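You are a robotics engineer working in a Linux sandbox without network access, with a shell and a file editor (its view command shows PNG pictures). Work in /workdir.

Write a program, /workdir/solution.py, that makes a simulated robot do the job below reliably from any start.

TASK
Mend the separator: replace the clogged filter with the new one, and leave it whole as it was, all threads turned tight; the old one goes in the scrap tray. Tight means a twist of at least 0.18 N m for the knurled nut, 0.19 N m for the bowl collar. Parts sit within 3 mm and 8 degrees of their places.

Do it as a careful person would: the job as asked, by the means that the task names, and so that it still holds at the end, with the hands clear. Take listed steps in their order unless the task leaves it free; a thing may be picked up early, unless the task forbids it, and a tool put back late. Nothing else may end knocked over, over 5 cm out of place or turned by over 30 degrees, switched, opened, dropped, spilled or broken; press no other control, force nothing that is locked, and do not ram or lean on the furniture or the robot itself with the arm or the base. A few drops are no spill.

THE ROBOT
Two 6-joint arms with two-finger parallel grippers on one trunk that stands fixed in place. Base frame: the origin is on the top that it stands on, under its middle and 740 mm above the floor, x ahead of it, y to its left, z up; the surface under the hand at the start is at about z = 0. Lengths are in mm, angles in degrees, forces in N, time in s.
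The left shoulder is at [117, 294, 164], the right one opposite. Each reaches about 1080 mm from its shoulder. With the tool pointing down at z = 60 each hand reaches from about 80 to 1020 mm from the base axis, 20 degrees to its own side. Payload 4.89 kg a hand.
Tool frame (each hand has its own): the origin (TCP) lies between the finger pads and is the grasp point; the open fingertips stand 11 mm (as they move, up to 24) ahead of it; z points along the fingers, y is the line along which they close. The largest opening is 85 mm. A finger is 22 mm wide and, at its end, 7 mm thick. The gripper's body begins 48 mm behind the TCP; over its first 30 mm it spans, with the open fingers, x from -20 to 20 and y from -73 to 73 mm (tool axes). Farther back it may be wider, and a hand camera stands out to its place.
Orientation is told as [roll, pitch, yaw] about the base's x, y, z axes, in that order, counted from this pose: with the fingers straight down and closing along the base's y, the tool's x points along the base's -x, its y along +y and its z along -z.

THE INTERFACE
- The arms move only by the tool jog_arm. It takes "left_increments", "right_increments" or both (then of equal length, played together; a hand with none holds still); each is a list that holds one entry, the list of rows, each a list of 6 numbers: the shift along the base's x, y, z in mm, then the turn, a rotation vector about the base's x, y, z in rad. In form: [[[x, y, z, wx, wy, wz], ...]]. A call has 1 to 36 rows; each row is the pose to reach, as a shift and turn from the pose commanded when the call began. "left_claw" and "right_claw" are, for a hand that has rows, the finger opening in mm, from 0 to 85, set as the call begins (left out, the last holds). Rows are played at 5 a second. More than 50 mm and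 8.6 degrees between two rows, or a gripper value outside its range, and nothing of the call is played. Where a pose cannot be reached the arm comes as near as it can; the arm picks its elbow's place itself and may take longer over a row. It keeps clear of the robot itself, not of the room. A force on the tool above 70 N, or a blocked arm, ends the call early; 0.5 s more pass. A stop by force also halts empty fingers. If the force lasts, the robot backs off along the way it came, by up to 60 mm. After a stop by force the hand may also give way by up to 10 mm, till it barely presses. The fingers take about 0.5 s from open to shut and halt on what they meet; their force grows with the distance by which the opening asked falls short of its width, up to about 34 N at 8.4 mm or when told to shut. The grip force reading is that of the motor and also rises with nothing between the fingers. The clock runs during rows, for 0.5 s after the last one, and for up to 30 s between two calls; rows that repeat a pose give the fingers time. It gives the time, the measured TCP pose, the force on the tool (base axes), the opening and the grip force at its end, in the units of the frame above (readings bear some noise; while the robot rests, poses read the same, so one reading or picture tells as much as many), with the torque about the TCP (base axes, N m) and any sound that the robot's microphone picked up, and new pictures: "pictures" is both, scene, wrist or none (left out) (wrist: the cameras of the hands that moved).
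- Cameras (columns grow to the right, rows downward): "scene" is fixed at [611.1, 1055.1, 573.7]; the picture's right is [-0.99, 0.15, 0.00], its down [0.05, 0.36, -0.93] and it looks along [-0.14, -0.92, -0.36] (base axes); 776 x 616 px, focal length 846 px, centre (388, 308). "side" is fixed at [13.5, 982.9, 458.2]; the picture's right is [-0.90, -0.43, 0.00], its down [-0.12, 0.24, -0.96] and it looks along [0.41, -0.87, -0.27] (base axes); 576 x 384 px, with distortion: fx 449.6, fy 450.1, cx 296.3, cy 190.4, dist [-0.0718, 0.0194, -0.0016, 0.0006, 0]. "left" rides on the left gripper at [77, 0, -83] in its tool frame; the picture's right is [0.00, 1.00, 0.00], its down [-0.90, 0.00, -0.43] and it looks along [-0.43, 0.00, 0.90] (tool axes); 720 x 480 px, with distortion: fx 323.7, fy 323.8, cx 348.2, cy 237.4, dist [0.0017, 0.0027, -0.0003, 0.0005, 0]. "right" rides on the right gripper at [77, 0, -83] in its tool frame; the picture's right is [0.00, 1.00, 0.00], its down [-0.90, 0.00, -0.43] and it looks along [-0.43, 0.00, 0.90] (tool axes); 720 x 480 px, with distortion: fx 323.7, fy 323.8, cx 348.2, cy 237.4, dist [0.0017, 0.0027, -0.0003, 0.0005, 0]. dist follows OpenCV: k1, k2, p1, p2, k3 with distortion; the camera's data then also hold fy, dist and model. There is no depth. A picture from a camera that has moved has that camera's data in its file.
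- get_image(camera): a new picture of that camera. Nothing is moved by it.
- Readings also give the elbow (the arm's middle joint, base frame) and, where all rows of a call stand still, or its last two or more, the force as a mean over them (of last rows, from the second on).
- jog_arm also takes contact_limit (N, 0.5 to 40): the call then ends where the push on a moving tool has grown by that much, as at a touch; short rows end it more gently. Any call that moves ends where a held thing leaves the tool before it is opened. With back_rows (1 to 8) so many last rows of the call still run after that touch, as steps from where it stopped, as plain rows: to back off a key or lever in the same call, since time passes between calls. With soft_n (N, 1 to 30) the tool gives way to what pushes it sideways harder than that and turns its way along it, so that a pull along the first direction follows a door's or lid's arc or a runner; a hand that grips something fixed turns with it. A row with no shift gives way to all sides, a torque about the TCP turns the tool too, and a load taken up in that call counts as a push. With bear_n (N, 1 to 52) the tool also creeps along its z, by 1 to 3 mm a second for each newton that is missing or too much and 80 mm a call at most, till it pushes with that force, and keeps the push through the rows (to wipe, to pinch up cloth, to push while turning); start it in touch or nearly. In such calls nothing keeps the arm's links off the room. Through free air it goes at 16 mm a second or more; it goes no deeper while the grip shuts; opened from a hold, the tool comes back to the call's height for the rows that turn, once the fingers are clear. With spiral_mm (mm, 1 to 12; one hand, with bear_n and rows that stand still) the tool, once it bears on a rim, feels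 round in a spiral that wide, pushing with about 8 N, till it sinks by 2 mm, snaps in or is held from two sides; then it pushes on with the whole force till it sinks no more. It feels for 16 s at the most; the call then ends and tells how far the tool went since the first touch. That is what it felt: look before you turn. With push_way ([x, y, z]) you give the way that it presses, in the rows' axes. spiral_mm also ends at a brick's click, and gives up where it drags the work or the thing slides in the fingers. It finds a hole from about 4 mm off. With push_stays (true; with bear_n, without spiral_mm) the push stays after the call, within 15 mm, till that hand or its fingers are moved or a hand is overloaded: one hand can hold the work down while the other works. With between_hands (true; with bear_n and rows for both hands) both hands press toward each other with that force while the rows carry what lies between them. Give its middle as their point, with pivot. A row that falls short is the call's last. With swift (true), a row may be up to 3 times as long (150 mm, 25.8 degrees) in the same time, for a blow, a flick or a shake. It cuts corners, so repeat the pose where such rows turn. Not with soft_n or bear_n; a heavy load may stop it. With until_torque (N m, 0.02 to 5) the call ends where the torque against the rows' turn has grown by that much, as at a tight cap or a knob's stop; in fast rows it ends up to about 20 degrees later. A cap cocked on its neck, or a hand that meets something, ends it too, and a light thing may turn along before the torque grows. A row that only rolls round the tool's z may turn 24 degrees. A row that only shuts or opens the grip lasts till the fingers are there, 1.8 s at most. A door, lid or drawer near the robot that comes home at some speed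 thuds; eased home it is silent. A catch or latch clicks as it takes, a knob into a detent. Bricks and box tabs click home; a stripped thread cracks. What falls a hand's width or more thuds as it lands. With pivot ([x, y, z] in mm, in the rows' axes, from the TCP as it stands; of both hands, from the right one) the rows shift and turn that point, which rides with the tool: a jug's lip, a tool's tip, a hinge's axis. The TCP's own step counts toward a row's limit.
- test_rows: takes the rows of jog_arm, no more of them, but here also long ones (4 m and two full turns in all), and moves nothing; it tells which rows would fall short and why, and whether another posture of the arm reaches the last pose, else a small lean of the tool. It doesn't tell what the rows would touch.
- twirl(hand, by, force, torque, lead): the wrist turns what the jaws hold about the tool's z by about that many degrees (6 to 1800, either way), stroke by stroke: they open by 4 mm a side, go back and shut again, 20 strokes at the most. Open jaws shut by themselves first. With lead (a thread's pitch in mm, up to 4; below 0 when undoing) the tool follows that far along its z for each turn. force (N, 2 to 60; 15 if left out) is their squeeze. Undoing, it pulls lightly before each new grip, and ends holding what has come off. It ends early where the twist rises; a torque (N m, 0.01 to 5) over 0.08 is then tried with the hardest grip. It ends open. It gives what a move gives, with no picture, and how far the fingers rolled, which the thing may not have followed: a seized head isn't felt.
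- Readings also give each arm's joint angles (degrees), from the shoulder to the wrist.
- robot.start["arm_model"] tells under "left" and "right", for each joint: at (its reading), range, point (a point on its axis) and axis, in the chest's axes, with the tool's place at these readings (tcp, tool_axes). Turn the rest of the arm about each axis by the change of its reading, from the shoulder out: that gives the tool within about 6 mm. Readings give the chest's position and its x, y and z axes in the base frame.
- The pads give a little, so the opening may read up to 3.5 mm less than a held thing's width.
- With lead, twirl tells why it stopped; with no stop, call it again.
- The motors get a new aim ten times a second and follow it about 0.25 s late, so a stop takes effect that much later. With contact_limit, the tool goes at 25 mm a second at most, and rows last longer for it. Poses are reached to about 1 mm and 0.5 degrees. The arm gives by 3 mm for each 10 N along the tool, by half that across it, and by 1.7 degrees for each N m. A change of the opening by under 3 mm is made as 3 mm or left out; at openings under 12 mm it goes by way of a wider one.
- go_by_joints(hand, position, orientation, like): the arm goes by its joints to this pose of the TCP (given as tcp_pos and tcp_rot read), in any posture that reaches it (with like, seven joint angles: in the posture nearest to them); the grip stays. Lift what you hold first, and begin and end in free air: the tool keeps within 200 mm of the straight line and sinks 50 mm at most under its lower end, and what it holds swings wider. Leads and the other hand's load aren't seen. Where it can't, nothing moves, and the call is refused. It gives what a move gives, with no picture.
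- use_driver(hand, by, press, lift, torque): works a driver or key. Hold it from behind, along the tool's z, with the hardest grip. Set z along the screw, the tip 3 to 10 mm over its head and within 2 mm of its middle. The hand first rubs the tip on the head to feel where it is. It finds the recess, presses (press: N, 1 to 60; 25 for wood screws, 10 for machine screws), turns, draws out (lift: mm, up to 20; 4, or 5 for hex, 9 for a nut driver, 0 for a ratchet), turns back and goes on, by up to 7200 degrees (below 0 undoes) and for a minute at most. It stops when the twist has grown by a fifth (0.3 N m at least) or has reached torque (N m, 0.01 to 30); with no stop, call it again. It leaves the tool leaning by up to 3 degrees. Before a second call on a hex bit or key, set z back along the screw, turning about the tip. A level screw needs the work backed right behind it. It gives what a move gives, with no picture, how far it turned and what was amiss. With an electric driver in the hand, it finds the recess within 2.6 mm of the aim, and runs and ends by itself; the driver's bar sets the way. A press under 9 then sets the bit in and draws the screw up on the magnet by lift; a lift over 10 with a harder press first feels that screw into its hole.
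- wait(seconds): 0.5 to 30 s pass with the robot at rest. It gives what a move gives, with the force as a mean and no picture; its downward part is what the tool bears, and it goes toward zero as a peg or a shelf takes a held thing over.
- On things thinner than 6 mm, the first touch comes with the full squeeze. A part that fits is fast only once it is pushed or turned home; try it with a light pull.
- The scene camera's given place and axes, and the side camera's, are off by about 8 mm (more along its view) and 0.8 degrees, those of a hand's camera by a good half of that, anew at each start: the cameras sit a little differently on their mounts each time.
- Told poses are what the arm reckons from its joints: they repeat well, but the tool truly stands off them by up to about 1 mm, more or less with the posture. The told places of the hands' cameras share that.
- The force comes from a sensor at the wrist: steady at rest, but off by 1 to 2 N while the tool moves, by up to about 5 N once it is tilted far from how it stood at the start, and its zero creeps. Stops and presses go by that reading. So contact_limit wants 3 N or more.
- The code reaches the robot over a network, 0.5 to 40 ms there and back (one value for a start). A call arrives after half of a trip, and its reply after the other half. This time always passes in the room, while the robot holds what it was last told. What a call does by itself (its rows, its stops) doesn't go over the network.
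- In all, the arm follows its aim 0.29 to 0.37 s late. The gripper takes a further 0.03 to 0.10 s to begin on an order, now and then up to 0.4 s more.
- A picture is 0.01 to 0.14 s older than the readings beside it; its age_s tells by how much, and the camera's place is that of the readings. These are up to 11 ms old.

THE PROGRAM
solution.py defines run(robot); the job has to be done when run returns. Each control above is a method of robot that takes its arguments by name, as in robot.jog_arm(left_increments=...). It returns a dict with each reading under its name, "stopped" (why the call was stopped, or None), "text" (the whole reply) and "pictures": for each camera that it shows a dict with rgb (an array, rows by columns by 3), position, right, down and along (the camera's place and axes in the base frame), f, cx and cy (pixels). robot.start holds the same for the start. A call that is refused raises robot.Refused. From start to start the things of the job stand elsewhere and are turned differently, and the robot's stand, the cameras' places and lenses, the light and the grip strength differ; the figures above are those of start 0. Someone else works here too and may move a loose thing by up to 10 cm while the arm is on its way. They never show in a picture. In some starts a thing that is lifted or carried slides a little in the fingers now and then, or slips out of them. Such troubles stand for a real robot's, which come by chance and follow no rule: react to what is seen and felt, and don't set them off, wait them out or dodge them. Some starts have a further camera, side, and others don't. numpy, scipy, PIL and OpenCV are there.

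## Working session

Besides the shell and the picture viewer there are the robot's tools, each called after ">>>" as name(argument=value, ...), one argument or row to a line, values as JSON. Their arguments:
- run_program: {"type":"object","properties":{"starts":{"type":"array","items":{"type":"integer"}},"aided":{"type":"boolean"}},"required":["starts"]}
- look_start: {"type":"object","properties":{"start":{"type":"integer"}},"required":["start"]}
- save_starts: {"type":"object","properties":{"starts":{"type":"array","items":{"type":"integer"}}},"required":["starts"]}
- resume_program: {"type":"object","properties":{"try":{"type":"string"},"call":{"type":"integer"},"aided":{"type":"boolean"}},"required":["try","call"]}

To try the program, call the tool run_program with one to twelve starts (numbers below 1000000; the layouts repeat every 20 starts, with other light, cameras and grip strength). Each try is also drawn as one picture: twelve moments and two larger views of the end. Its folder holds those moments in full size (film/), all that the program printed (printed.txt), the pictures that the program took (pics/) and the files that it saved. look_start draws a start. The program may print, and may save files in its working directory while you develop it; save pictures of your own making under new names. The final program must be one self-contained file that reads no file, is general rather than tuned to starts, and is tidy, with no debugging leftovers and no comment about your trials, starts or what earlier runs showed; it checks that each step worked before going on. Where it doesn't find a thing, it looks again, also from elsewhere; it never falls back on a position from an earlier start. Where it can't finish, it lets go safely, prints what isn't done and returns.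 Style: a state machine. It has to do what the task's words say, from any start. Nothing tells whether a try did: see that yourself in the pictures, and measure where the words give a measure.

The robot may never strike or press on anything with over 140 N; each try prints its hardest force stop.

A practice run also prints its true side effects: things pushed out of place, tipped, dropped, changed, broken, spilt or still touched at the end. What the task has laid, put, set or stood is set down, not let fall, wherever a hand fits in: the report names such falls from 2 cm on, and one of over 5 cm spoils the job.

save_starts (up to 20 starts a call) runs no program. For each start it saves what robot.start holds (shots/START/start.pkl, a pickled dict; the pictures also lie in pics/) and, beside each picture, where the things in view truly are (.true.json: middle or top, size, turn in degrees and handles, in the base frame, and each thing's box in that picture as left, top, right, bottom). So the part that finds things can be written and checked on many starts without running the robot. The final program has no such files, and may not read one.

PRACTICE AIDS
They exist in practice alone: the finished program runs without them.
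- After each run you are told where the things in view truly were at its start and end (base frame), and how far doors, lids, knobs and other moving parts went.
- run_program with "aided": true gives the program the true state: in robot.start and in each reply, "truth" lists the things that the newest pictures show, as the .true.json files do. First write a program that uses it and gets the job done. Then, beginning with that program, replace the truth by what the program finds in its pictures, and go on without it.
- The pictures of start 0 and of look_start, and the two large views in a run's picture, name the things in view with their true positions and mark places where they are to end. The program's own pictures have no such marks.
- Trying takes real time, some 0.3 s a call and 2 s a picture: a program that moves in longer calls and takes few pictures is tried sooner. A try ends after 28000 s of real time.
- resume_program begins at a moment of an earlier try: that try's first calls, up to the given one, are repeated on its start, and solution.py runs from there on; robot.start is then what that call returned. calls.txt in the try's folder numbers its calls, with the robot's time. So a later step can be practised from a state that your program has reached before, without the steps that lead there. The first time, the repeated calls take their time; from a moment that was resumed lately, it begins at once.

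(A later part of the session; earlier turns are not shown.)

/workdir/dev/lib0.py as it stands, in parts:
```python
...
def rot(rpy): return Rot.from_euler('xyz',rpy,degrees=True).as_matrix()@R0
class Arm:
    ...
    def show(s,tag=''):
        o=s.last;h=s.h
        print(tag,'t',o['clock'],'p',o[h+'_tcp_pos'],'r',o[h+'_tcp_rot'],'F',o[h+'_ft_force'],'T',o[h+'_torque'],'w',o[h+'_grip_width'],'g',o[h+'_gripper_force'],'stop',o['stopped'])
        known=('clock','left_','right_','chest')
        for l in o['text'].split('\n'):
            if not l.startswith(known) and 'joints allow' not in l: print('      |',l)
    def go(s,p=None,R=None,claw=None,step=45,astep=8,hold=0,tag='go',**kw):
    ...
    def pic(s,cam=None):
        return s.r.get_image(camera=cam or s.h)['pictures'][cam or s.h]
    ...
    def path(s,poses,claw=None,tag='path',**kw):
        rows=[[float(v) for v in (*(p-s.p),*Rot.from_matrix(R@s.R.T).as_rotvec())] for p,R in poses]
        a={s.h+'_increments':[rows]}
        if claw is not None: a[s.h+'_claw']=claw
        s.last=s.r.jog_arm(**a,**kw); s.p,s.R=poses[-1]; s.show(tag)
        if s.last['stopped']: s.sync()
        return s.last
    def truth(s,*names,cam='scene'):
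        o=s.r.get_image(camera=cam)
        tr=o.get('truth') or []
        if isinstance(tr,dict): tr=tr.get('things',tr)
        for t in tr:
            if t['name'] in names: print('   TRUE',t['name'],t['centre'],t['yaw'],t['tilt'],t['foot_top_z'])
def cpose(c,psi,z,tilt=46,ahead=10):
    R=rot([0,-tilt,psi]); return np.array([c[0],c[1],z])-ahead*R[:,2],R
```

```bash
cd /workdir; grep -v "| stopped" runs/010_start0/printed.txt | cut -c1-135 | head -42
```

```text
go t 466.4 p [260.4, 144.9, 200.1] r [0.0, -44.6, -0.2] F [-2.8, -0.5, 1.4] T [0.07, -0.15, 0.05] w 40.0 g 0.0 stop None
go t 468.4 p [288.4, 144.2, 189.8] r [0.2, 0.1, -0.1] F [-1.0, 0.4, 0.1] T [-0.05, -0.15, 0.01] w 40.0 g 0.1 stop None
go t 469.9 p [166.1, 41.2, 190.0] r [0.3, -0.1, -0.2] F [0.1, 0.3, 0.2] T [-0.05, 0.0, 0.0] w 40.0 g 0.1 stop None
go t 471.6 p [166.0, 41.7, 89.8] r [0.2, 0.1, -0.2] F [-0.9, 0.4, 1.4] T [-0.06, -0.14, 0.01] w 40.0 g 0.1 stop None
go t 473.7 p [165.9, 41.5, 40.2] r [0.2, 0.1, -0.2] F [-0.5, 0.3, 0.9] T [-0.03, -0.09, 0.02] w 44.8 g 0.0 stop None
go t 475.4 p [165.9, 41.6, 40.2] r [0.2, 0.1, -0.2] F [-1.0, 0.0, 0.6] T [-0.05, -0.16, 0.02] w 25.9 g 33.4 stop None
go t 476.9 p [165.6, 40.9, 190.1] r [0.2, 0.1, -0.2] F [-0.5, 0.4, -0.6] T [-0.05, -0.1, -0.01] w 25.9 g 33.6 stop None
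go t 478.4 p [288.0, 144.8, 190.3] r [0.2, 0.1, -0.1] F [0.1, 0.6, -0.5] T [-0.09, -0.03, -0.01] w 25.9 g 34.1 stop None
go t 480.1 p [288.5, 144.7, 165.1] r [0.2, 0.0, -0.2] F [-0.1, 0.6, 0.2] T [-0.09, -0.02, 0.01] w 25.9 g 33.9 stop None
   TRUE new filter [288.0, 144.0, 147.0] 57.0 0 [133.0, 161.0]
go t 487.0 p [288.5, 144.6, 108.1] r [0.2, 0.1, -0.2] F [-0.5, 0.5, 1.1] T [-0.02, -0.12, 0.02] w 25.9 g 33.6 stop stopped in row 31 (r
   TRUE new filter [288.0, 144.0, 90.0] 57.0 0 [76.0, 104.0]
go t 488.6 p [288.5, 144.6, 108.1] r [0.2, 0.1, -0.2] F [-0.8, 0.4, 0.8] T [-0.06, -0.14, 0.02] w 44.8 g 0.1 stop None
go t 490.2 p [288.2, 144.5, 190.2] r [0.3, 0.0, -0.2] F [-0.8, 0.3, 0.2] T [-0.05, -0.14, -0.01] w 44.8 g 0.0 stop None
go t 491.6 p [388.3, 69.0, 189.7] r [0.4, 0.2, -0.1] F [-0.8, 0.1, -0.3] T [-0.01, -0.13, 0.01] w 44.8 g 0.1 stop None
go t 493.3 p [388.4, 69.9, 82.9] r [0.3, 0.0, -0.1] F [-0.1, 0.7, 0.2] T [-0.1, -0.04, 0.01] w 44.8 g 0.1 stop None
go t 495.4 p [388.3, 69.5, 32.9] r [0.3, 0.0, -0.2] F [-0.7, 0.5, 0.6] T [-0.07, -0.12, 0.02] w 44.8 g 0.1 stop None
go t 497.1 p [388.3, 69.5, 33.0] r [0.3, 0.0, -0.2] F [-0.5, 0.0, 0.8] T [-0.01, -0.11, 0.01] w 30.7 g 33.4 stop None
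go t 498.6 p [387.9, 69.6, 189.9] r [0.2, 0.1, -0.2] F [-1.0, 0.8, 0.3] T [-0.13, -0.16, -0.02] w 30.7 g 33.4 stop None
go t 499.9 p [287.7, 144.4, 189.9] r [0.2, 0.0, -0.1] F [-0.6, 0.7, -0.2] T [-0.08, -0.1, 0.0] w 30.7 g 33.9 stop None
go t 501.8 p [288.0, 144.7, 157.6] r [0.2, 0.1, -0.2] F [-0.6, 0.8, 0.3] T [-0.11, -0.11, 0.02] w 30.7 g 33.7 stop None
   TRUE baffle disc [288.0, 144.0, 137.0] -85.0 0 [133.0, 142.0]
go t 506.0 p [287.9, 144.7, 128.9] r [0.2, 0.0, -0.2] F [-0.8, 0.3, 1.2] T [-0.02, -0.16, 0.02] w 30.7 g 34.0 stop stopped in row 17 (r
   TRUE baffle disc [288.0, 144.0, 109.0] -85.0 0 [104.0, 113.0]
go t 507.5 p [287.9, 144.7, 128.9] r [0.3, 0.0, -0.2] F [-0.8, 0.3, 0.5] T [-0.04, -0.14, 0.02] w 44.8 g 0.0 stop None
go t 509.0 p [288.0, 144.3, 190.1] r [0.3, 0.0, -0.2] F [-0.1, 0.9, -0.4] T [-0.13, -0.05, 0.0] w 44.8 g 0.1 stop None
go t 510.3 p [388.0, 219.7, 189.7] r [0.1, 0.2, -0.1] F [-0.7, 0.1, 0.1] T [-0.02, -0.12, 0.0] w 44.8 g 0.0 stop None
go t 512.0 p [388.1, 219.2, 83.9] r [0.3, 0.0, -0.2] F [-0.6, 0.1, 0.2] T [-0.01, -0.11, 0.01] w 44.8 g 0.0 stop None
go t 514.2 p [388.2, 219.5, 34.3] r [0.3, 0.0, -0.2] F [-0.9, 0.6, 1.0] T [-0.09, -0.16, 0.02] w 44.8 g 0.1 stop None
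go t 515.9 p [388.2, 219.5, 34.3] r [0.3, 0.0, -0.2] F [-0.8, 0.6, 1.0] T [-0.09, -0.13, 0.02] w 26.9 g 34.1 stop None
go t 517.4 p [388.2, 219.9, 189.8] r [0.3, 0.1, -0.2] F [-1.0, 1.3, 0.0] T [-0.19, -0.16, -0.01] w 26.9 g 33.6 stop None
go t 518.7 p [288.2, 144.1, 190.0] r [0.4, 0.0, -0.2] F [-0.2, 0.7, -0.1] T [-0.1, -0.05, 0.01] w 26.9 g 33.4 stop None
go t 520.6 p [288.1, 144.4, 158.9] r [0.3, 0.1, -0.2] F [-1.4, 0.5, 0.7] T [-0.06, -0.22, 0.02] w 26.9 g 33.1 stop None
   TRUE knurled nut [288.0, 144.0, 139.0] 88.0 0 [133.0, 145.0]
go t 522.9 p [288.6, 145.0, 146.7] r [0.3, 0.0, -0.2] F [-0.6, 0.8, 0.5] T [0.0, -0.15, 0.01] w 26.9 g 33.6 stop stopped in row 8 (righ
   TRUE knurled nut [288.0, 145.0, 126.0] 89.0 0 [120.0, 132.0]
go t 524.2 p [288.6, 145.0, 146.7] r [0.3, 0.0, -0.1] F [-0.4, 3.3, 2.0] T [0.11, -0.15, 0.01] w 26.9 g 33.9 stop None
screw t 526.3 p [289.4, 145.7, 146.5] r [0.0, 0.3, -99.5] F [4.7, 7.3, 1.2] T [0.08, -0.02, 0.03] w 26.9 g 33.1 stop None
   TRUE knurled nut [288.0, 145.0, 126.0] -11.0 0 [120.0, 132.0]
go t 528.3 p [289.5, 145.7, 146.4] r [0.0, 0.3, -99.6] F [-0.6, 0.8, 0.6] T [-0.1, -0.11, 0.0] w 35.8 g 0.0 stop None
back t 532.0 p [288.3, 144.2, 144.8] r [-0.2, -0.1, -169.7] F [-0.1, 0.9, 0.9] T [-0.14, -0.06, 0.0] w 35.8 g 0.0 stop None
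go t 533.5 p [288.1, 144.7, 145.0] r [-0.3, -0.1, -169.6] F [-1.6, 2.8, 0.3] T [-0.01, -0.19, 0.0] w 26.9 g 33.4 stop None
```

```bash
cd /workdir; python3 - <<'EOF'
s=open('dev/lib0.py').read()
s=s.replace("o['stopped'])","(o['stopped'] or '')[:40])").replace("and 'joints allow' not in l","and 'joints allow' not in l and not l.startswith('stopped')")
open('dev/lib0.py','w').write(s)
EOF
cat dev/lib0.py > solution.py; cat >> solution.py <<'EOF'
def run(robot):
    A=Arm(robot,'right')
    p=A.p.copy()
    for y in np.arange(90,20,-3.):
        A.path([(p,rot([0,0,y]))]*2,tag='y%d'%y)
        if y%12==0: A.truth('knurled nut','separator head')
    A.truth('knurled nut','separator head')
EOF
```

```text
(no output)
```

>>> resume_program(
  try="010_start0",
  call=311,
  aided=true,
)

```text
start 0: the program ran to its end; ended at 639 s after 31 calls; force stops 0; side effects: trap nut is still touched; picture: runs/011_start0/film.png
truly, at the start (base frame, mm): vane ring middle [290.0, 145.0, 72.0], turned -90.0 degrees; new filter middle [166.0, 42.0, 22.0], turned 57.0 degrees; baffle disc middle [290.0, 145.0, 108.0], turned -86.0 degrees; separator bowl middle [290.0, 145.0, 108.0], turned -90.0 degrees; knurled nut middle [290.0, 145.0, 119.0], turned -90.0 degrees; bowl collar middle [290.0, 145.0, 62.0], turned -90.0 degrees; clogged filter middle [290.0, 145.0, 90.0], turned -90.0 degrees; trap scrap top [251.0, -43.0, 12.0], turned 168.0 degrees; separator leaflet middle [551.0, 160.0, 133.0], turned -89.0 degrees; separator head middle [290.0, 145.0, 68.0], turned -90.0 degrees; scrap tray middle [251.0, -43.0, 19.0], turned 168.0 degrees; work board middle [290.0, 145.0, 4.0], turned -90.0 degrees
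truly, at the end (base frame, mm): vane ring middle [288.0, 144.0, 72.0], turned -93.0 degrees; new filter middle [288.0, 144.0, 90.0], turned 51.0 degrees; baffle disc middle [288.0, 144.0, 108.0], turned -94.0 degrees; separator bowl middle [368.0, 295.0, 54.0], turned -90.0 degrees; knurled nut middle [288.0, 145.0, 119.0], turned 73.0 degrees; bowl collar middle [368.0, 296.0, 18.0], turned -93.0 degrees; clogged filter middle [251.0, -44.0, 26.0], turned -90.0 degrees; trap scrap top [250.0, -43.0, 12.0], turned 168.0 degrees; separator head middle [288.0, 145.0, 68.0], turned -90.0 degrees; work board middle [289.0, 145.0, 4.0], turned -90.0 degrees; scrap tray middle [250.0, -43.0, 19.0], turned 168.0 degrees; separator leaflet middle [551.0, 160.0, 133.0], turned -89.0 degrees
, 145.2, 138.1] r [0.0, 0.1, 66.8] F [-0.8, -1.6, 0.5] T [-0.23, -0.33, 0.25] w 26.2 g 33.6 stop 
y63 t 622.9 p [288.9, 145.2, 138.1] r [0.0, -0.1, 63.7] F [-0.3, 0.2, 1.0] T [-0.21, -0.22, 0.36] w 26.2 g 33.7 stop 
y60 t 624.0 p [288.9, 145.2, 138.1] r [0.1, -0.1, 60.6] F [-0.3, -0.2, 1.3] T [0.02, -0.03, 0.28] w 26.2 g 33.6 stop 
   TRUE knurled nut [288.0, 145.0, 119.0] 79.0 0 [113.0, 125.0]
   TRUE separator head [288.0, 145.0, 68.0] -90.0 0 [8.0, 127.0]
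y57 t 625.1 p [289.0, 145.2, 138.1] r [0.1, -0.1, 57.9] F [-0.3, 0.6, -0.2] T [0.08, 0.0, 0.39] w 26.2 g 33.6 stop 
y54 t 626.2 p [289.0, 145.3, 138.0] r [0.1, -0.1, 54.6] F [-0.4, 1.0, 1.5] T [-0.04, -0.07, 0.31] w 26.9 g 33.6 stop 
y51 t 627.3 p [289.0, 145.3, 138.0] r [0.2, -0.1, 51.4] F [-0.4, -0.4, 2.6] T [-0.06, -0.04, 0.28] w 26.9 g 33.5 stop 
y48 t 628.5 p [289.1, 145.3, 138.0] r [0.2, -0.1, 48.7] F [-0.4, 0.8, 0.8] T [-0.04, -0.06, 0.32] w 26.9 g 33.6 stop 
   TRUE knurled nut [288.0, 145.0, 119.0] 76.0 0 [113.0, 125.0]
   TRUE separator head [288.0, 145.0, 68.0] -90.0 0 [8.0, 127.0]
y45 t 629.6 p [289.1, 145.3, 138.0] r [0.2, -0.1, 45.4] F [-0.2, -0.2, 1.7] T [-0.12, -0.18, 0.21] w 26.9 g 33.5 stop 
y42 t 630.7 p [289.1, 145.3, 138.0] r [0.2, -0.1, 42.6] F [-0.1, 0.5, 0.8] T [0.11, 0.06, 0.23] w 26.9 g 33.5 stop 
y39 t 631.8 p [289.0, 145.1, 138.0] r [0.2, -0.1, 39.6] F [-0.8, 0.5, 0.9] T [-0.1, -0.08, 0.21] w 26.9 g 34.0 stop 
y36 t 632.9 p [289.3, 145.3, 137.9] r [0.1, -0.1, 36.3] F [0.2, -0.5, 0.5] T [0.07, -0.06, 0.15] w 26.9 g 33.0 stop 
   TRUE knurled nut [288.0, 145.0, 119.0] 75.0 0 [113.0, 125.0]
   TRUE separator head [288.0, 145.0, 68.0] -90.0 0 [8.0, 127.0]
y33 t 634.0 p [289.0, 145.2, 138.0] r [0.0, 0.0, 33.1] F [-1.2, -3.8, 1.9] T [-0.08, -0.16, 0.1] w 26.2 g 33.9 stop 
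y30 t 635.1 p [289.0, 145.2, 138.0] r [0.0, 0.0, 30.5] F [0.0, 0.3, 0.4] T [-0.12, -0.11, 0.23] w 25.9 g 34.2 stop 
y27 t 636.2 p [289.0, 145.2, 137.9] r [0.0, 0.0, 27.6] F [0.9, 0.4, 0.3] T [0.05, -0.03, 0.35] w 26.2 g 33.8 stop 
y24 t 637.4 p [289.1, 145.2, 137.9] r [0.0, 0.0, 24.6] F [0.2, 1.0, 0.7] T [-0.1, -0.15, 0.48] w 26.2 g 33.8 stop 
   TRUE knurled nut [288.0, 145.0, 119.0] 74.0 0 [113.0, 125.0]
   TRUE separator head [288.0, 145.0, 68.0] -90.0 0 [8.0, 127.0]
y21 t 638.5 p [289.1, 145.1, 137.9] r [0.0, 0.0, 21.6] F [-0.1, -0.5, 1.1] T [-0.14, -0.09, 0.33] w 26.9 g 33.8 stop 
   TRUE knurled nut [288.0, 145.0, 119.0] 73.0 0 [113.0, 125.0]
   TRUE separator head [288.0, 145.0, 68.0] -90.0 0 [8.0, 127.0]
```

```bash
cd /workdir; cat runs/011_start0/printed.txt | cut -c1-135 | head -16
```

```text
y90 t 612.7 p [288.8, 144.6, 138.0] r [-0.2, 0.2, 90.4] F [-1.5, -2.1, 0.7] T [-0.09, -0.08, 0.0] w 25.9 g 33.7 stop 
y87 t 613.8 p [288.8, 144.6, 138.0] r [-0.1, 0.0, 87.2] F [-0.6, -2.8, 0.3] T [-0.08, -0.16, 0.05] w 25.9 g 33.8 stop 
y84 t 614.9 p [288.8, 144.7, 138.0] r [-0.2, 0.2, 84.4] F [-1.2, -2.9, 1.2] T [-0.16, -0.28, 0.07] w 25.9 g 33.6 stop 
   TRUE knurled nut [288.0, 144.0, 119.0] 99.0 0 [113.0, 125.0]
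   TRUE separator head [288.0, 144.0, 68.0] -90.0 0 [8.0, 127.0]
y81 t 616.2 p [288.8, 144.7, 138.0] r [-0.2, 0.1, 81.4] F [-2.0, -4.1, 1.5] T [0.03, -0.16, 0.13] w 25.9 g 34.4 stop 
y78 t 617.3 p [288.8, 144.8, 138.0] r [-0.2, 0.2, 78.6] F [-1.1, -3.7, 1.4] T [-0.07, -0.06, 0.11] w 25.9 g 34.1 stop 
y75 t 618.4 p [288.8, 144.7, 138.0] r [-0.1, 0.1, 75.5] F [-2.5, -3.4, 1.7] T [-0.15, -0.16, 0.21] w 25.9 g 34.0 stop 
y72 t 619.5 p [288.8, 144.8, 138.0] r [-0.1, 0.0, 72.6] F [-1.6, -2.8, 0.9] T [-0.23, -0.15, 0.25] w 25.9 g 33.4 stop 
   TRUE knurled nut [288.0, 144.0, 119.0] 88.0 0 [113.0, 125.0]
   TRUE separator head [288.0, 144.0, 68.0] -90.0 0 [8.0, 127.0]
y69 t 620.7 p [288.8, 145.0, 138.0] r [-0.1, 0.1, 69.5] F [-1.6, -2.4, 0.3] T [-0.03, -0.09, 0.25] w 25.9 g 33.7 stop 
y66 t 621.8 p [288.8, 145.2, 138.1] r [0.0, 0.1, 66.8] F [-0.8, -1.6, 0.5] T [-0.23, -0.33, 0.25] w 26.2 g 33.6 stop 
y63 t 622.9 p [288.9, 145.2, 138.1] r [0.0, -0.1, 63.7] F [-0.3, 0.2, 1.0] T [-0.21, -0.22, 0.36] w 26.2 g 33.7 stop 
y60 t 624.0 p [288.9, 145.2, 138.1] r [0.1, -0.1, 60.6] F [-0.3, -0.2, 1.3] T [0.02, -0.03, 0.28] w 26.2 g 33.6 stop 
   TRUE knurled nut [288.0, 145.0, 119.0] 79.0 0 [113.0, 125.0]
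```

```bash
cd /workdir; tail -1 runs/011_start0/calls.txt; cat dev/lib0.py > solution.py; cat >> solution.py <<'EOF'
def run(robot):
    A=Arm(robot,'right')
    c=np.array([288.2,144.7,0.])
    A.go(claw=45,hold=2); A.go([c[0],c[1],215],[0,0,0],step=15)
    b=[368.3,295]
    A.go([b[0],b[1],215],claw=62); A.go([b[0],b[1],130],hold=2); A.pic()
    A.go([b[0],b[1],66.5],step=10,hold=2); A.go(claw=0,hold=3)
    A.go([b[0],b[1],215],step=15); A.go([c[0],c[1],215],step=20,hold=2); A.pic()
    A.go([c[0],c[1],150],step=4,contact_limit=4); A.truth('bowl collar','separator bowl')
    A.go([c[0],c[1],115],step=2,contact_limit=5); A.pic(); A.truth('bowl collar','separator bowl')
    A.go(claw=60,hold=2); A.go([c[0],c[1],200],step=15); A.pic(); A.truth('bowl collar','separator bowl')
    z=72.5
    p,R=cpose(c,120,z)
    A.go(A.p,[0,0,60],claw=85)
    A.go(p-70*R[:,2]+[0,0,60],R)
    A.go(p-70*R[:,2]); A.pic()
    A.go(p,step=10,claw=72,hold=2,contact_limit=8)
    for k in range(9):
        A.go(claw=0,hold=2)
        A.path([cpose(c,psi,z-0.7-(120-psi)/180) for psi in np.linspace(112,0,15)],tag='turned',until_torque=0.15)
        st=A.last['stopped']
        z-=.67
        A.truth('bowl collar','separator bowl','separator head')
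        if st or k==8: break
        A.go(claw=72,hold=2)
        A.path([cpose(c,psi,z) for psi in np.linspace(8,120,15)])
EOF
```

```text
342 638.5 s get_image
```

>>> resume_program(
  try="011_start0",
  call=342,
  aided=true,
)

```text
start 0: the program ran to its end; ended at 682 s after 27 calls; force stops 0; side effects: trap collar is still touched; picture: runs/012_start0/film.png
truly, at the start (base frame, mm): vane ring middle [290.0, 145.0, 72.0], turned -90.0 degrees; new filter middle [166.0, 42.0, 22.0], turned 57.0 degrees; baffle disc middle [290.0, 145.0, 108.0], turned -86.0 degrees; separator bowl middle [290.0, 145.0, 108.0], turned -90.0 degrees; knurled nut middle [290.0, 145.0, 119.0], turned -90.0 degrees; bowl collar middle [290.0, 145.0, 62.0], turned -90.0 degrees; clogged filter middle [290.0, 145.0, 90.0], turned -90.0 degrees; trap scrap top [251.0, -43.0, 12.0], turned 168.0 degrees; separator leaflet middle [551.0, 160.0, 133.0], turned -89.0 degrees; separator head middle [290.0, 145.0, 68.0], turned -90.0 degrees; scrap tray middle [251.0, -43.0, 19.0], turned 168.0 degrees; work board middle [290.0, 145.0, 4.0], turned -90.0 degrees
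truly, at the end (base frame, mm): vane ring middle [288.0, 144.0, 72.0], turned -93.0 degrees; new filter middle [288.0, 144.0, 90.0], turned 51.0 degrees; baffle disc middle [288.0, 144.0, 108.0], turned -94.0 degrees; separator bowl middle [288.0, 145.0, 108.0], turned -91.0 degrees; knurled nut middle [288.0, 145.0, 119.0], turned 73.0 degrees; bowl collar middle [288.0, 145.0, 67.0], turned 154.0 degrees; clogged filter middle [251.0, -44.0, 26.0], turned -90.0 degrees; trap scrap top [250.0, -43.0, 12.0], turned 168.0 degrees; separator head middle [288.0, 145.0, 68.0], turned -90.0 degrees; work board middle [289.0, 145.0, 4.0], turned -90.0 degrees; scrap tray middle [250.0, -43.0, 19.0], turned 168.0 degrees; separator leaflet middle [551.0, 160.0, 133.0], turned -89.0 degrees
 r [0.0, 0.0, -0.7] F [-0.7, 0.3, -0.4] T [-0.04, -0.14, 0.01] w 62.4 g 0.0 stop 
go t 645.0 p [368.2, 295.1, 130.0] r [0.2, -0.1, -0.7] F [-0.8, 0.2, 0.8] T [-0.03, -0.14, 0.01] w 62.4 g 0.1 stop 
go t 647.5 p [367.9, 294.9, 67.3] r [0.2, -0.1, -0.7] F [-0.3, 0.4, 0.4] T [-0.07, -0.06, 0.02] w 62.4 g 0.1 stop 
go t 649.2 p [367.9, 294.9, 67.6] r [0.2, -0.1, -0.7] F [-1.0, -0.2, 3.0] T [-0.06, -0.09, 0.02] w 41.9 g 33.6 stop 
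go t 651.9 p [367.9, 295.3, 215.3] r [0.2, -0.1, -0.7] F [-1.0, 0.6, -0.3] T [-0.08, -0.17, -0.01] w 41.9 g 33.7 stop 
go t 654.8 p [287.5, 145.1, 214.7] r [0.2, -0.1, -0.7] F [-0.3, 0.1, -0.2] T [-0.02, -0.06, 0.02] w 41.9 g 33.6 stop 
go t 658.9 p [287.7, 145.3, 149.9] r [0.2, -0.1, -0.7] F [-1.0, 0.3, -0.6] T [-0.05, -0.18, 0.02] w 41.9 g 33.4 stop 
   TRUE separator bowl [288.0, 145.0, 136.0] -90.0 0 [90.0, 181.0]
   TRUE bowl collar [288.0, 146.0, 90.0] -93.0 0 [80.0, 99.0]
go t 662.9 p [287.8, 145.2, 122.1] r [0.2, -0.1, -0.7] F [-0.7, 0.4, 0.8] T [-0.07, -0.12, 0.02] w 41.9 g 33.8 stop stopped in row 17 (right hand): the forc
   TRUE separator bowl [288.0, 145.0, 108.0] -90.0 0 [62.0, 153.0]
   TRUE bowl collar [288.0, 145.0, 68.0] -90.0 0 [58.0, 77.0]
go t 664.4 p [287.8, 145.2, 122.1] r [0.2, -0.1, -0.7] F [-0.7, 0.5, 0.4] T [-0.09, -0.12, 0.02] w 60.2 g 0.0 stop 
go t 666.3 p [287.6, 145.0, 200.4] r [0.2, -0.1, -0.7] F [-1.0, 0.7, 0.8] T [-0.09, -0.16, -0.01] w 60.2 g 0.0 stop 
   TRUE separator bowl [288.0, 145.0, 108.0] -91.0 0 [62.0, 153.0]
   TRUE bowl collar [288.0, 145.0, 68.0] -90.0 0 [58.0, 77.0]
go t 668.7 p [287.6, 144.6, 200.4] r [-0.1, -0.1, 60.0] F [-0.5, -0.2, -0.4] T [0.02, -0.09, 0.0] w 84.8 g 0.0 stop 
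go t 671.4 p [316.7, 94.9, 188.3] r [-0.8, -46.1, 120.6] F [1.3, 2.4, -0.8] T [-0.15, 0.21, 0.14] w 84.8 g 0.1 stop 
go t 672.5 p [317.3, 94.9, 128.6] r [-0.6, -46.1, 120.5] F [2.0, 3.0, -0.4] T [-0.24, 0.24, 0.25] w 84.8 g 0.0 stop 
go t 676.4 p [291.6, 138.3, 80.0] r [-0.5, -46.1, 120.5] F [1.6, 3.0, 0.1] T [-0.28, 0.18, 0.22] w 72.0 g 0.1 stop 
go t 677.9 p [292.8, 138.4, 80.7] r [-0.7, -46.0, 120.6] F [4.6, 2.4, 1.9] T [-0.25, 0.29, 0.25] w 57.0 g 33.6 stop 
turned t 681.7 p [281.7, 144.7, 79.0] r [-0.5, -45.8, 3.9] F [-2.3, -0.9, 4.2] T [0.19, 0.06, 0.05] w 57.0 g 33.2 stop stopped in row 15 (right hand): the torq
   TRUE separator bowl [288.0, 145.0, 108.0] -91.0 0 [62.0, 153.0]
   TRUE bowl collar [288.0, 145.0, 67.0] 154.0 0 [57.0, 76.0]
   TRUE separator head [288.0, 145.0, 68.0] -90.0 0 [8.0, 127.0]
```

```bash
cd /workdir; d=$(ls -d runs/*|tail -1); echo $d; cat $d/printed.txt | cut -c1-135 | head -44; tail -1 $d/calls.txt
```

```text
runs/012_start0
go t 640.0 p [288.3, 146.0, 138.1] r [0.1, 0.0, 21.0] F [0.0, 0.2, 0.5] T [-0.03, -0.03, 0.01] w 45.4 g 0.1 stop 
go t 641.9 p [288.0, 145.2, 215.1] r [0.2, -0.1, -0.7] F [-1.1, -0.1, -0.1] T [0.02, -0.17, 0.0] w 45.4 g 0.0 stop 
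go t 643.4 p [367.9, 295.3, 215.3] r [0.0, 0.0, -0.7] F [-0.7, 0.3, -0.4] T [-0.04, -0.14, 0.01] w 62.4 g 0.0 stop 
go t 645.0 p [368.2, 295.1, 130.0] r [0.2, -0.1, -0.7] F [-0.8, 0.2, 0.8] T [-0.03, -0.14, 0.01] w 62.4 g 0.1 stop 
go t 647.5 p [367.9, 294.9, 67.3] r [0.2, -0.1, -0.7] F [-0.3, 0.4, 0.4] T [-0.07, -0.06, 0.02] w 62.4 g 0.1 stop 
go t 649.2 p [367.9, 294.9, 67.6] r [0.2, -0.1, -0.7] F [-1.0, -0.2, 3.0] T [-0.06, -0.09, 0.02] w 41.9 g 33.6 stop 
go t 651.9 p [367.9, 295.3, 215.3] r [0.2, -0.1, -0.7] F [-1.0, 0.6, -0.3] T [-0.08, -0.17, -0.01] w 41.9 g 33.7 stop 
go t 654.8 p [287.5, 145.1, 214.7] r [0.2, -0.1, -0.7] F [-0.3, 0.1, -0.2] T [-0.02, -0.06, 0.02] w 41.9 g 33.6 stop 
go t 658.9 p [287.7, 145.3, 149.9] r [0.2, -0.1, -0.7] F [-1.0, 0.3, -0.6] T [-0.05, -0.18, 0.02] w 41.9 g 33.4 stop 
   TRUE separator bowl [288.0, 145.0, 136.0] -90.0 0 [90.0, 181.0]
   TRUE bowl collar [288.0, 146.0, 90.0] -93.0 0 [80.0, 99.0]
go t 662.9 p [287.8, 145.2, 122.1] r [0.2, -0.1, -0.7] F [-0.7, 0.4, 0.8] T [-0.07, -0.12, 0.02] w 41.9 g 33.8 stop stopped in row 17 (
   TRUE separator bowl [288.0, 145.0, 108.0] -90.0 0 [62.0, 153.0]
   TRUE bowl collar [288.0, 145.0, 68.0] -90.0 0 [58.0, 77.0]
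go t 664.4 p [287.8, 145.2, 122.1] r [0.2, -0.1, -0.7] F [-0.7, 0.5, 0.4] T [-0.09, -0.12, 0.02] w 60.2 g 0.0 stop 
go t 666.3 p [287.6, 145.0, 200.4] r [0.2, -0.1, -0.7] F [-1.0, 0.7, 0.8] T [-0.09, -0.16, -0.01] w 60.2 g 0.0 stop 
   TRUE separator bowl [288.0, 145.0, 108.0] -91.0 0 [62.0, 153.0]
   TRUE bowl collar [288.0, 145.0, 68.0] -90.0 0 [58.0, 77.0]
go t 668.7 p [287.6, 144.6, 200.4] r [-0.1, -0.1, 60.0] F [-0.5, -0.2, -0.4] T [0.02, -0.09, 0.0] w 84.8 g 0.0 stop 
go t 671.4 p [316.7, 94.9, 188.3] r [-0.8, -46.1, 120.6] F [1.3, 2.4, -0.8] T [-0.15, 0.21, 0.14] w 84.8 g 0.1 stop 
go t 672.5 p [317.3, 94.9, 128.6] r [-0.6, -46.1, 120.5] F [2.0, 3.0, -0.4] T [-0.24, 0.24, 0.25] w 84.8 g 0.0 stop 
go t 676.4 p [291.6, 138.3, 80.0] r [-0.5, -46.1, 120.5] F [1.6, 3.0, 0.1] T [-0.28, 0.18, 0.22] w 72.0 g 0.1 stop 
go t 677.9 p [292.8, 138.4, 80.7] r [-0.7, -46.0, 120.6] F [4.6, 2.4, 1.9] T [-0.25, 0.29, 0.25] w 57.0 g 33.6 stop 
turned t 681.7 p [281.7, 144.7, 79.0] r [-0.5, -45.8, 3.9] F [-2.3, -0.9, 4.2] T [0.19, 0.06, 0.05] w 57.0 g 33.2 stop stopped in row 1
   TRUE separator bowl [288.0, 145.0, 108.0] -91.0 0 [62.0, 153.0]
   TRUE bowl collar [288.0, 145.0, 67.0] 154.0 0 [57.0, 76.0]
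   TRUE separator head [288.0, 145.0, 68.0] -90.0 0 [8.0, 127.0]
369 681.7 s get_image
```

```bash
cd /workdir; cat dev/lib0.py > solution.py; cat >> solution.py <<'EOF'
def run(robot):
    A=Arm(robot,'right')
    c=np.array([288.2,144.9,0.])
    z=71.5
    def tw(tag):
        o=A.last; F=np.array(o['right_mean force'] if 'right_mean force' in o else o['right_ft_force']); T=np.array(o['right_torque']); p=np.array(o['right_tcp_pos'])
        r=(p-c)/1000
        print('  TW',tag,round(T[2]+r[0]*F[1]-r[1]*F[0],3),F)
    A.go(claw=72,hold=2)
    for k in range(7):
        A.path([cpose(c,psi,z) for psi in np.linspace(8,120,15)])
        A.go(claw=0,hold=2)
        A.path([cpose(c,psi,z-(120-psi)/180) for psi in np.linspace(112,0,15)]+[cpose(c,0,z-.67)]*2,tag='turned'); tw('load')
        z-=.67
        A.go(claw=72,hold=2); tw('free')
    A.truth('bowl collar','separator bowl','separator head')
    for k in range(2):
        for psi in np.linspace(8,120,15):
            A.path([cpose(c,psi,z)]*3,tag='b'); tw('free %d'%psi)
        A.go(claw=0,hold=2)
        for psi in np.arange(116,-1,-4):
            A.path([cpose(c,psi,z-(120-psi)/180)]*3,tag='b'); tw('load %d'%psi)
            if psi%24==0: A.truth('bowl collar','separator head')
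        z-=.67
        A.go(claw=72,hold=2)
EOF
```

```text
(no output)
```

>>> resume_program(
  try="012_start0",
  call=369,
  aided=true,
)

```text
start 0: the program ran to its end; ended at 883 s after 134 calls; force stops 0; side effects: none; picture: runs/013_start0/film.png
truly, at the start (base frame, mm): vane ring middle [290.0, 145.0, 72.0], turned -90.0 degrees; new filter middle [166.0, 42.0, 22.0], turned 57.0 degrees; baffle disc middle [290.0, 145.0, 108.0], turned -86.0 degrees; separator bowl middle [290.0, 145.0, 108.0], turned -90.0 degrees; knurled nut middle [290.0, 145.0, 119.0], turned -90.0 degrees; bowl collar middle [290.0, 145.0, 62.0], turned -90.0 degrees; clogged filter middle [290.0, 145.0, 90.0], turned -90.0 degrees; trap scrap top [251.0, -43.0, 12.0], turned 168.0 degrees; separator leaflet middle [551.0, 160.0, 133.0], turned -89.0 degrees; separator head middle [290.0, 145.0, 68.0], turned -90.0 degrees; scrap tray middle [251.0, -43.0, 19.0], turned 168.0 degrees; work board middle [290.0, 145.0, 4.0], turned -90.0 degrees
truly, at the end (base frame, mm): vane ring middle [282.0, 143.0, 72.0], turned -104.0 degrees; new filter middle [282.0, 144.0, 90.0], turned 40.0 degrees; baffle disc middle [282.0, 144.0, 108.0], turned -105.0 degrees; separator bowl middle [283.0, 145.0, 107.0], turned -101.0 degrees; knurled nut middle [283.0, 144.0, 119.0], turned 63.0 degrees; bowl collar middle [283.0, 144.0, 61.0], turned -160.0 degrees; clogged filter middle [250.0, -44.0, 26.0], turned -90.0 degrees; trap scrap top [249.0, -43.0, 12.0], turned 168.0 degrees; separator head middle [283.0, 144.0, 68.0], turned -101.0 degrees; work board middle [289.0, 145.0, 4.0], turned -90.0 degrees; scrap tray middle [249.0, -43.0, 19.0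], turned 168.0 degrees; separator leaflet middle [551.0, 160.0, 133.0], turned -89.0 degrees
0.97  1.9 ]
b t 866.1 p [283.7, 139.0, 72.9] r [-0.1, -46.3, 49.7] F [4.3, -1.4, 0.9] T [-0.38, 0.02, 0.52] w 55.0 g 33.7 stop 
  TW load 48 0.559 [ 5.14 -2.    1.4 ]
   TRUE bowl collar [287.0, 144.0, 61.0] -145.0 0 [52.0, 71.0]
   TRUE separator head [287.0, 144.0, 68.0] -90.0 0 [8.0, 127.0]
b t 867.4 p [283.4, 139.5, 72.9] r [-0.1, -46.1, 45.9] F [0.7, -1.9, 2.3] T [-0.02, 0.15, 0.92] w 55.0 g 33.8 stop 
  TW load 44 0.941 [ 2.57 -1.47  2.2 ]
b t 868.7 p [282.7, 140.0, 73.0] r [0.0, -46.0, 42.1] F [1.0, -0.8, 1.7] T [-0.06, -0.02, 0.81] w 55.7 g 33.6 stop 
  TW load 40 0.821 [ 0.49 -1.57  1.72]
b t 870.0 p [282.4, 140.8, 72.9] r [0.2, -45.9, 37.8] F [0.7, -1.0, 1.8] T [0.07, 0.22, 0.85] w 56.0 g 33.4 stop 
  TW load 36 0.854 [ 0.57 -0.34  1.75]
b t 871.4 p [281.8, 141.2, 72.9] r [0.4, -46.1, 33.7] F [-1.2, 2.0, 2.5] T [-0.12, 0.16, 0.55] w 56.3 g 33.3 stop 
  TW load 32 0.539 [-0.66  1.34  2.45]
b t 872.7 p [281.5, 141.7, 72.9] r [0.3, -46.0, 29.7] F [-4.3, 1.3, 2.8] T [0.1, 0.25, 0.92] w 56.3 g 33.3 stop 
  TW load 28 0.913 [-2.88 -0.37  2.48]
b t 874.0 p [281.7, 141.9, 72.9] r [0.5, -45.9, 25.6] F [0.2, -1.8, 2.5] T [-0.22, 0.18, 0.71] w 57.0 g 33.8 stop 
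  TW load 24 0.721 [-0.65 -1.93  2.37]
   TRUE bowl collar [284.0, 143.0, 61.0] -157.0 0 [52.0, 71.0]
   TRUE separator head [284.0, 143.0, 68.0] -97.0 0 [8.0, 127.0]
b t 875.3 p [282.4, 142.7, 73.0] r [0.4, -46.2, 21.4] F [1.5, -0.2, 3.2] T [0.24, 0.21, 0.76] w 57.0 g 33.7 stop 
  TW load 20 0.771 [ 1.34 -1.41  2.89]
b t 876.6 p [283.1, 142.9, 73.0] r [0.1, -46.2, 17.3] F [4.6, 1.0, 2.2] T [0.1, -0.03, 0.55] w 56.3 g 34.4 stop 
  TW load 16 0.554 [4.35 0.97 2.41]
b t 877.9 p [284.2, 143.3, 73.1] r [-0.3, -46.1, 12.9] F [6.5, 0.4, 2.6] T [-0.18, -0.15, 0.17] w 56.0 g 33.3 stop 
  TW load 12 0.18 [6.39 0.06 2.53]
b t 879.2 p [282.8, 143.2, 73.4] r [-0.5, -46.3, 9.4] F [3.5, -4.6, 2.6] T [0.22, -0.08, 0.33] w 55.0 g 33.6 stop 
  TW load 8 0.355 [ 3.12 -3.73  2.64]
b t 880.5 p [281.7, 143.3, 73.2] r [0.0, -46.0, 6.0] F [0.7, -5.2, 2.5] T [-0.02, -0.01, 1.15] w 55.0 g 33.8 stop 
  TW load 4 1.188 [ 1.01 -5.6   2.54]
b t 881.8 p [280.3, 144.5, 73.1] r [0.4, -45.9, 1.8] F [-2.8, -3.2, 2.5] T [0.26, 0.05, 0.9] w 55.7 g 33.9 stop 
  TW load 0 0.924 [-3.2  -3.21  2.48]
   TRUE bowl collar [283.0, 144.0, 61.0] -160.0 0 [52.0, 71.0]
   TRUE separator head [283.0, 144.0, 68.0] -101.0 0 [8.0, 127.0]
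go t 883.4 p [280.6, 144.8, 73.5] r [0.4, -45.9, 0.2] F [-2.6, -0.6, 2.3] T [0.11, -0.01, 0.05] w 72.3 g 0.0 stop
```

```bash
cd /workdir; d=$(ls -d runs/*|tail -1); echo $d; grep -E "TW|TRUE|\|" $d/printed.txt | cut -c1-80 | sed 's/  */ /g' | tr '\n' ';'; tail -1 $d/calls.txt
```

```text
runs/013_start0
 TW load 0.176 [-0.16 -2.66 2.51]; TW free 0.077 [-2.48 -1.01 2.43]; TW load 0.134 [-0.13 -2.25 2.85]; TW free 0.13 [-2.43 -1.38 2.61]; TW load 0.008 [-0.29 -1.17 3.31]; TW free 0.022 [-2.16 -0.34 2.98]; TW load 0.165 [ 0.22 -2.44 2.7 ]; TW free 0.096 [-2.17 -0.89 2.61]; TW load 0.145 [-0.46 -2.56 3.53]; TW free 0.139 [-2.81 -1.48 3.4 ]; TW load 0.143 [-0.9 -3.39 3.11]; TW free 0.108 [-2.76 -1.16 2.8 ]; TW load 0.067 [ 1.01 -1.06 3.39]; TW free 0.053 [-1.8 -0.48 2.38]; TRUE separator bowl [288.0, 144.0, 108.0] -91.0 0 [62.0, 153.0]; TRUE bowl collar [288.0, 144.0, 62.0] 45.0 0 [53.0, 72.0]; TRUE separator head [288.0, 144.0, 68.0] -90.0 0 [8.0, 127.0]; TW free 8 -0.032 [-2.86 -0.27 2.75]; TW free 16 -0.033 [-2.24 -0.47 2.65]; TW free 24 -0.15 [-2.71 0.05 2.97]; TW free 32 -0.202 [-1.85 0.74 2.2 ]; TW free 40 -0.139 [-1.53 0.28 2.13]; TW free 48 -0.202 [-1.4 0.85 1.77]; TW free 56 -0.18 [-0.98 1.19 1.41]; TW free 64 -0.167 [-0.54 1.17 1.19]; TW free 72 -0.196 [-0.32 2.06 1.49]; TW free 80 -0.04 [0.27 1.82 0.91]; TW free 88 0.077 [1.06 2.15 0.34]; TW free 96 0.068 [ 0.95 2.32 -0.25]; TW free 104 0.102 [1.15 2.32 0.12]; TW free 112 0.136 [ 1.25 2.74 -0.49]; TW free 120 0.262 [ 1.75 3.25 -0.59]; TW load 116 0.275 [1.91 3.24 2.66]; TW load 112 0.236 [2.49 3.26 3.43]; TW load 108 0.173 [3.35 3.7 4.52]; TW load 104 0.148 [5.55 3.56 4.25]; TW load 100 0.154 [5.24 3.26 4.25]; TW load 96 -0.03 [5.18 2.89 3.84]; TRUE bowl collar [288.0, 144.0, 62.0] 22.0 0 [53.0, 72.0]; TRUE separator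 head [288.0, 144.0, 68.0] -90.0 0 [8.0, 127.0]; TW load 92 0.045 [4.73 1.97 2.5 ]; TW load 88 0.099 [5.22 2.97 3.68]; TW load 84 0.005 [4.82 1.74 2.87]; TW load 80 -0.091 [4.34 2.04 2.08]; TW load 76 -0.004 [4.04 1.31 2.56]; TW load 72 -0.017 [3.64 1.18 1.82]; TRUE bowl collar [288.0, 144.0, 62.0] -2.0 0 [53.0, 72.0]; TRUE separator head [288.0, 144.0, 68.0] -90.0 0 [8.0, 127.0]; TW load 68 -0.026 [3.87 1.08 2.5 ]; TW load 64 -0.055 [4.17 0.83 2.98]; TW load 60 -0.129 [3.69 1.02 3.27]; TW load 56 -0.093 [3.57 1.12 3.71]; TW load 52 -0.112 [3.26 0.06 2.94]; TW load 48 -0.114 [ 2.8 -0.09 3.25]; TRUE bowl collar [288.0, 144.0, 62.0] -27.0 0 [52.0, 71.0]; TRUE separator head [288.0, 144.0, 68.0] -90.0 0 [8.0, 127.0]; TW load 44 -0.127 [2.67 0.19 3.46]; TW load 40 -0.158 [2.96 0.55 3.56]; TW load 36 -0.135 [ 3.06 -0.13 3.9 ]; TW load 32 -0.089 [ 2.03 -0.54 3.68]; TW load 28 -0.058 [1.18 0.36 4.37]; TW load 24 -0.1 [ 1.91 -0.63 4.08]; TRUE bowl collar [288.0, 144.0, 62.0] -50.0 0 [52.0, 71.0]; TRUE separator head [288.0, 144.0, 68.0] -90.0 0 [8.0, 127.0]; TW load 20 -0.06 [ 1.28 -0.99 2.89]; TW load 16 -0.173 [ 1.17 -0.73 2.68]; TW load 12 0.099 [ 1.24 -1.03 2.8 ]; TW load 8 0.041 [ 1.4 -1.36 2.72]; TW load 4 0.006 [ 0.78 -0.78 2.66]; TW load 0 0.077 [ 0.63 -0.96 3.12]; TRUE bowl collar [287.0, 144.0, 62.0] -74.0 0 [52.0, 71.0]; TRUE separator head [287.0, 144.0, 68.0] -90.0 0 [8.0, 127.0]; TW free 8 0.011 [-2.13 -0.48 3.64]; TW free 16 -0.094 [-2.5 -0.2 3.13]; TW free 24 -0.107 [-2.12 0.01 2.75]; TW free 32 -0.148 [-1.84 0.21 2.81]; TW free 40 -0.213 [-2.02 0.67 2.01]; TW free 48 -0.16 [-1.16 0.7 1.79]; TW free 56 -0.189 [-0.81 0.94 1.45]; TW free 64 -0.2 [-0.85 1.4 1.43]; TW free 72 -0.085 [-0.07 1.92 0.78]; TW free 80 -0.051 [0.27 1.75 0.55]; TW free 88 0.036 [0.91 2.19 0.39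]; TW free 96 0.09 [1.13 1.87 0.24]; TW free 104 0.102 [ 1.06 2.51 -0.22]; TW free 112 0.207 [ 1.53 2.77 -0.12]; TW free 120 0.241 [ 1.84 2.57 -1.01]; TW load 116 0.213 [1.73 3.44 0.99]; TW load 112 0.132 [1.84 3.06 0.28]; TW load 108 0.258 [2.72 3.2 0.38]; TW load 104 0.181 [2.04 2.95 1.24]; TW load 100 0.137 [1.7 2.54 0.91]; TW load 96 0.195 [2.8 2.59 1.31]; TRUE bowl collar [288.0, 144.0, 61.0] -98.0 0 [52.0, 71.0]; TRUE separator head [288.0, 144.0, 68.0] -90.0 0 [8.0, 127.0]; TW load 92 0.132 [1.43 1.86 1.22]; TW load 88 -0.025 [1.86 2.43 1.71]; TW load 84 -0.057 [1.87 2.31 2.45]; TW load 80 0.047 [1.14 1.44 1.75]; TW load 76 0.026 [3.88 1.43 1.69]; TW load 72 -0.054 [3.82 0.72 1.86]; TRUE bowl collar [288.0, 144.0, 61.0] -123.0 0 [52.0, 71.0]; TRUE separator head [288.0, 144.0, 68.0] -90.0 0 [8.0, 127.0]; TW load 68 -0.005 [3.77 0.36 2.27]; TW load 64 0.03 [4.42 0.08 2.85]; TW load 60 0.021 [ 4.45 -0.66 2.03]; TW load 56 0.127 [4.32 0.07 2.87]; TW load 52 0.362 [ 4.46 -0.97 1.9 ]; TW load 48 0.559 [ 5.14 -2. 1.4 ]; TRUE bowl collar [287.0, 144.0, 61.0] -145.0 0 [52.0, 71.0]; TRUE separator head [287.0, 144.0, 68.0] -90.0 0 [8.0, 127.0]; TW load 44 0.941 [ 2.57 -1.47 2.2 ]; TW load 40 0.821 [ 0.49 -1.57 1.72]; TW load 36 0.854 [ 0.57 -0.34 1.75]; TW load 32 0.539 [-0.66 1.34 2.45]; TW load 28 0.913 [-2.88 -0.37 2.48]; TW load 24 0.721 [-0.65 -1.93 2.37]; TRUE bowl collar [284.0, 143.0, 61.0] -157.0 0 [52.0, 71.0]; TRUE separator head [284.0, 143.0, 68.0] -97.0 0 [8.0, 127.0]; TW load 20 0.771 [ 1.34 -1.41 2.89]; TW load 16 0.554 [4.35 0.97 2.41]; TW load 12 0.18 [6.39 0.06 2.53]; TW load 8 0.355 [ 3.12 -3.73 2.64]; TW load 4 1.188 [ 1.01 -5.6 2.54]; TW load 0 0.924 [-3.2 -3.21 2.48]; TRUE bowl collar [283.0, 144.0, 61.0] -160.0 0 [52.0, 71.0]; TRUE separator head [283.0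, 144.0, 68.0] -101.0 0 [8.0, 127.0];503 883.4 s jog_arm
```

```bash
cd /workdir; cat dev/lib0.py > solution.py; cat >> solution.py <<'EOF'
def run(robot):
    Arm.show=lambda s,tag='':None
    A=Arm(robot,'right'); L=Arm(robot,'left')
    T={t['name']:t for t in robot.start['truth']}
    L.go([L.p[0],L.p[1],400]); L.go([620,560,400])
    A.go([A.p[0],A.p[1],400]); 
    S=[]
    def shot(tag,p,r):
        o=A.go(p,r,hold=2,pictures='wrist')
        S.append(dict(tag=tag,pic=o['pictures']['right'],p=o['right_tcp_pos'],r=o['right_tcp_rot'],truth=o['truth']))
    shot('over',[280,40,400],[0,0,0])
    x,y=T['bowl collar']['centre'][:2]
    shot('d',[x,y,260],[0,0,0])
    shot('d',[x+50,y-60,200],[0,0,0])
    shot('d',[x+50,y+60,200],[0,0,0])
    shot('d',[x,y,160],[0,0,0])
    shot('d',[x,y,185],[0,0,-90])
    shot('d',[x,y,185],[0,0,0])
    shot('d',[x,y,185],[0,0,90])
    shot('d',[x,y,185],[0,0,180])
    A.go([x,y,220],[0,0,90]); A.go([x,y,220],[0,0,0])
    T.update({t['name']:t for s in S for t in s['truth']})
    x,y=T['new filter']['centre'][:2]
    A.go([x,y,200])
    shot('f',[x,y,170],[0,0,0])
    if np.hypot(*(np.array([x,y])-T['bowl collar']['centre'][:2]))>120:
        shot('f',[x,y,85],[0,0,0]); A.go([x,y,170])
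    shot('f',[x,y,170],[0,0,90])
    pickle.dump(S,open('shots.pkl','wb'))
EOF
```

```text
(no output)
```

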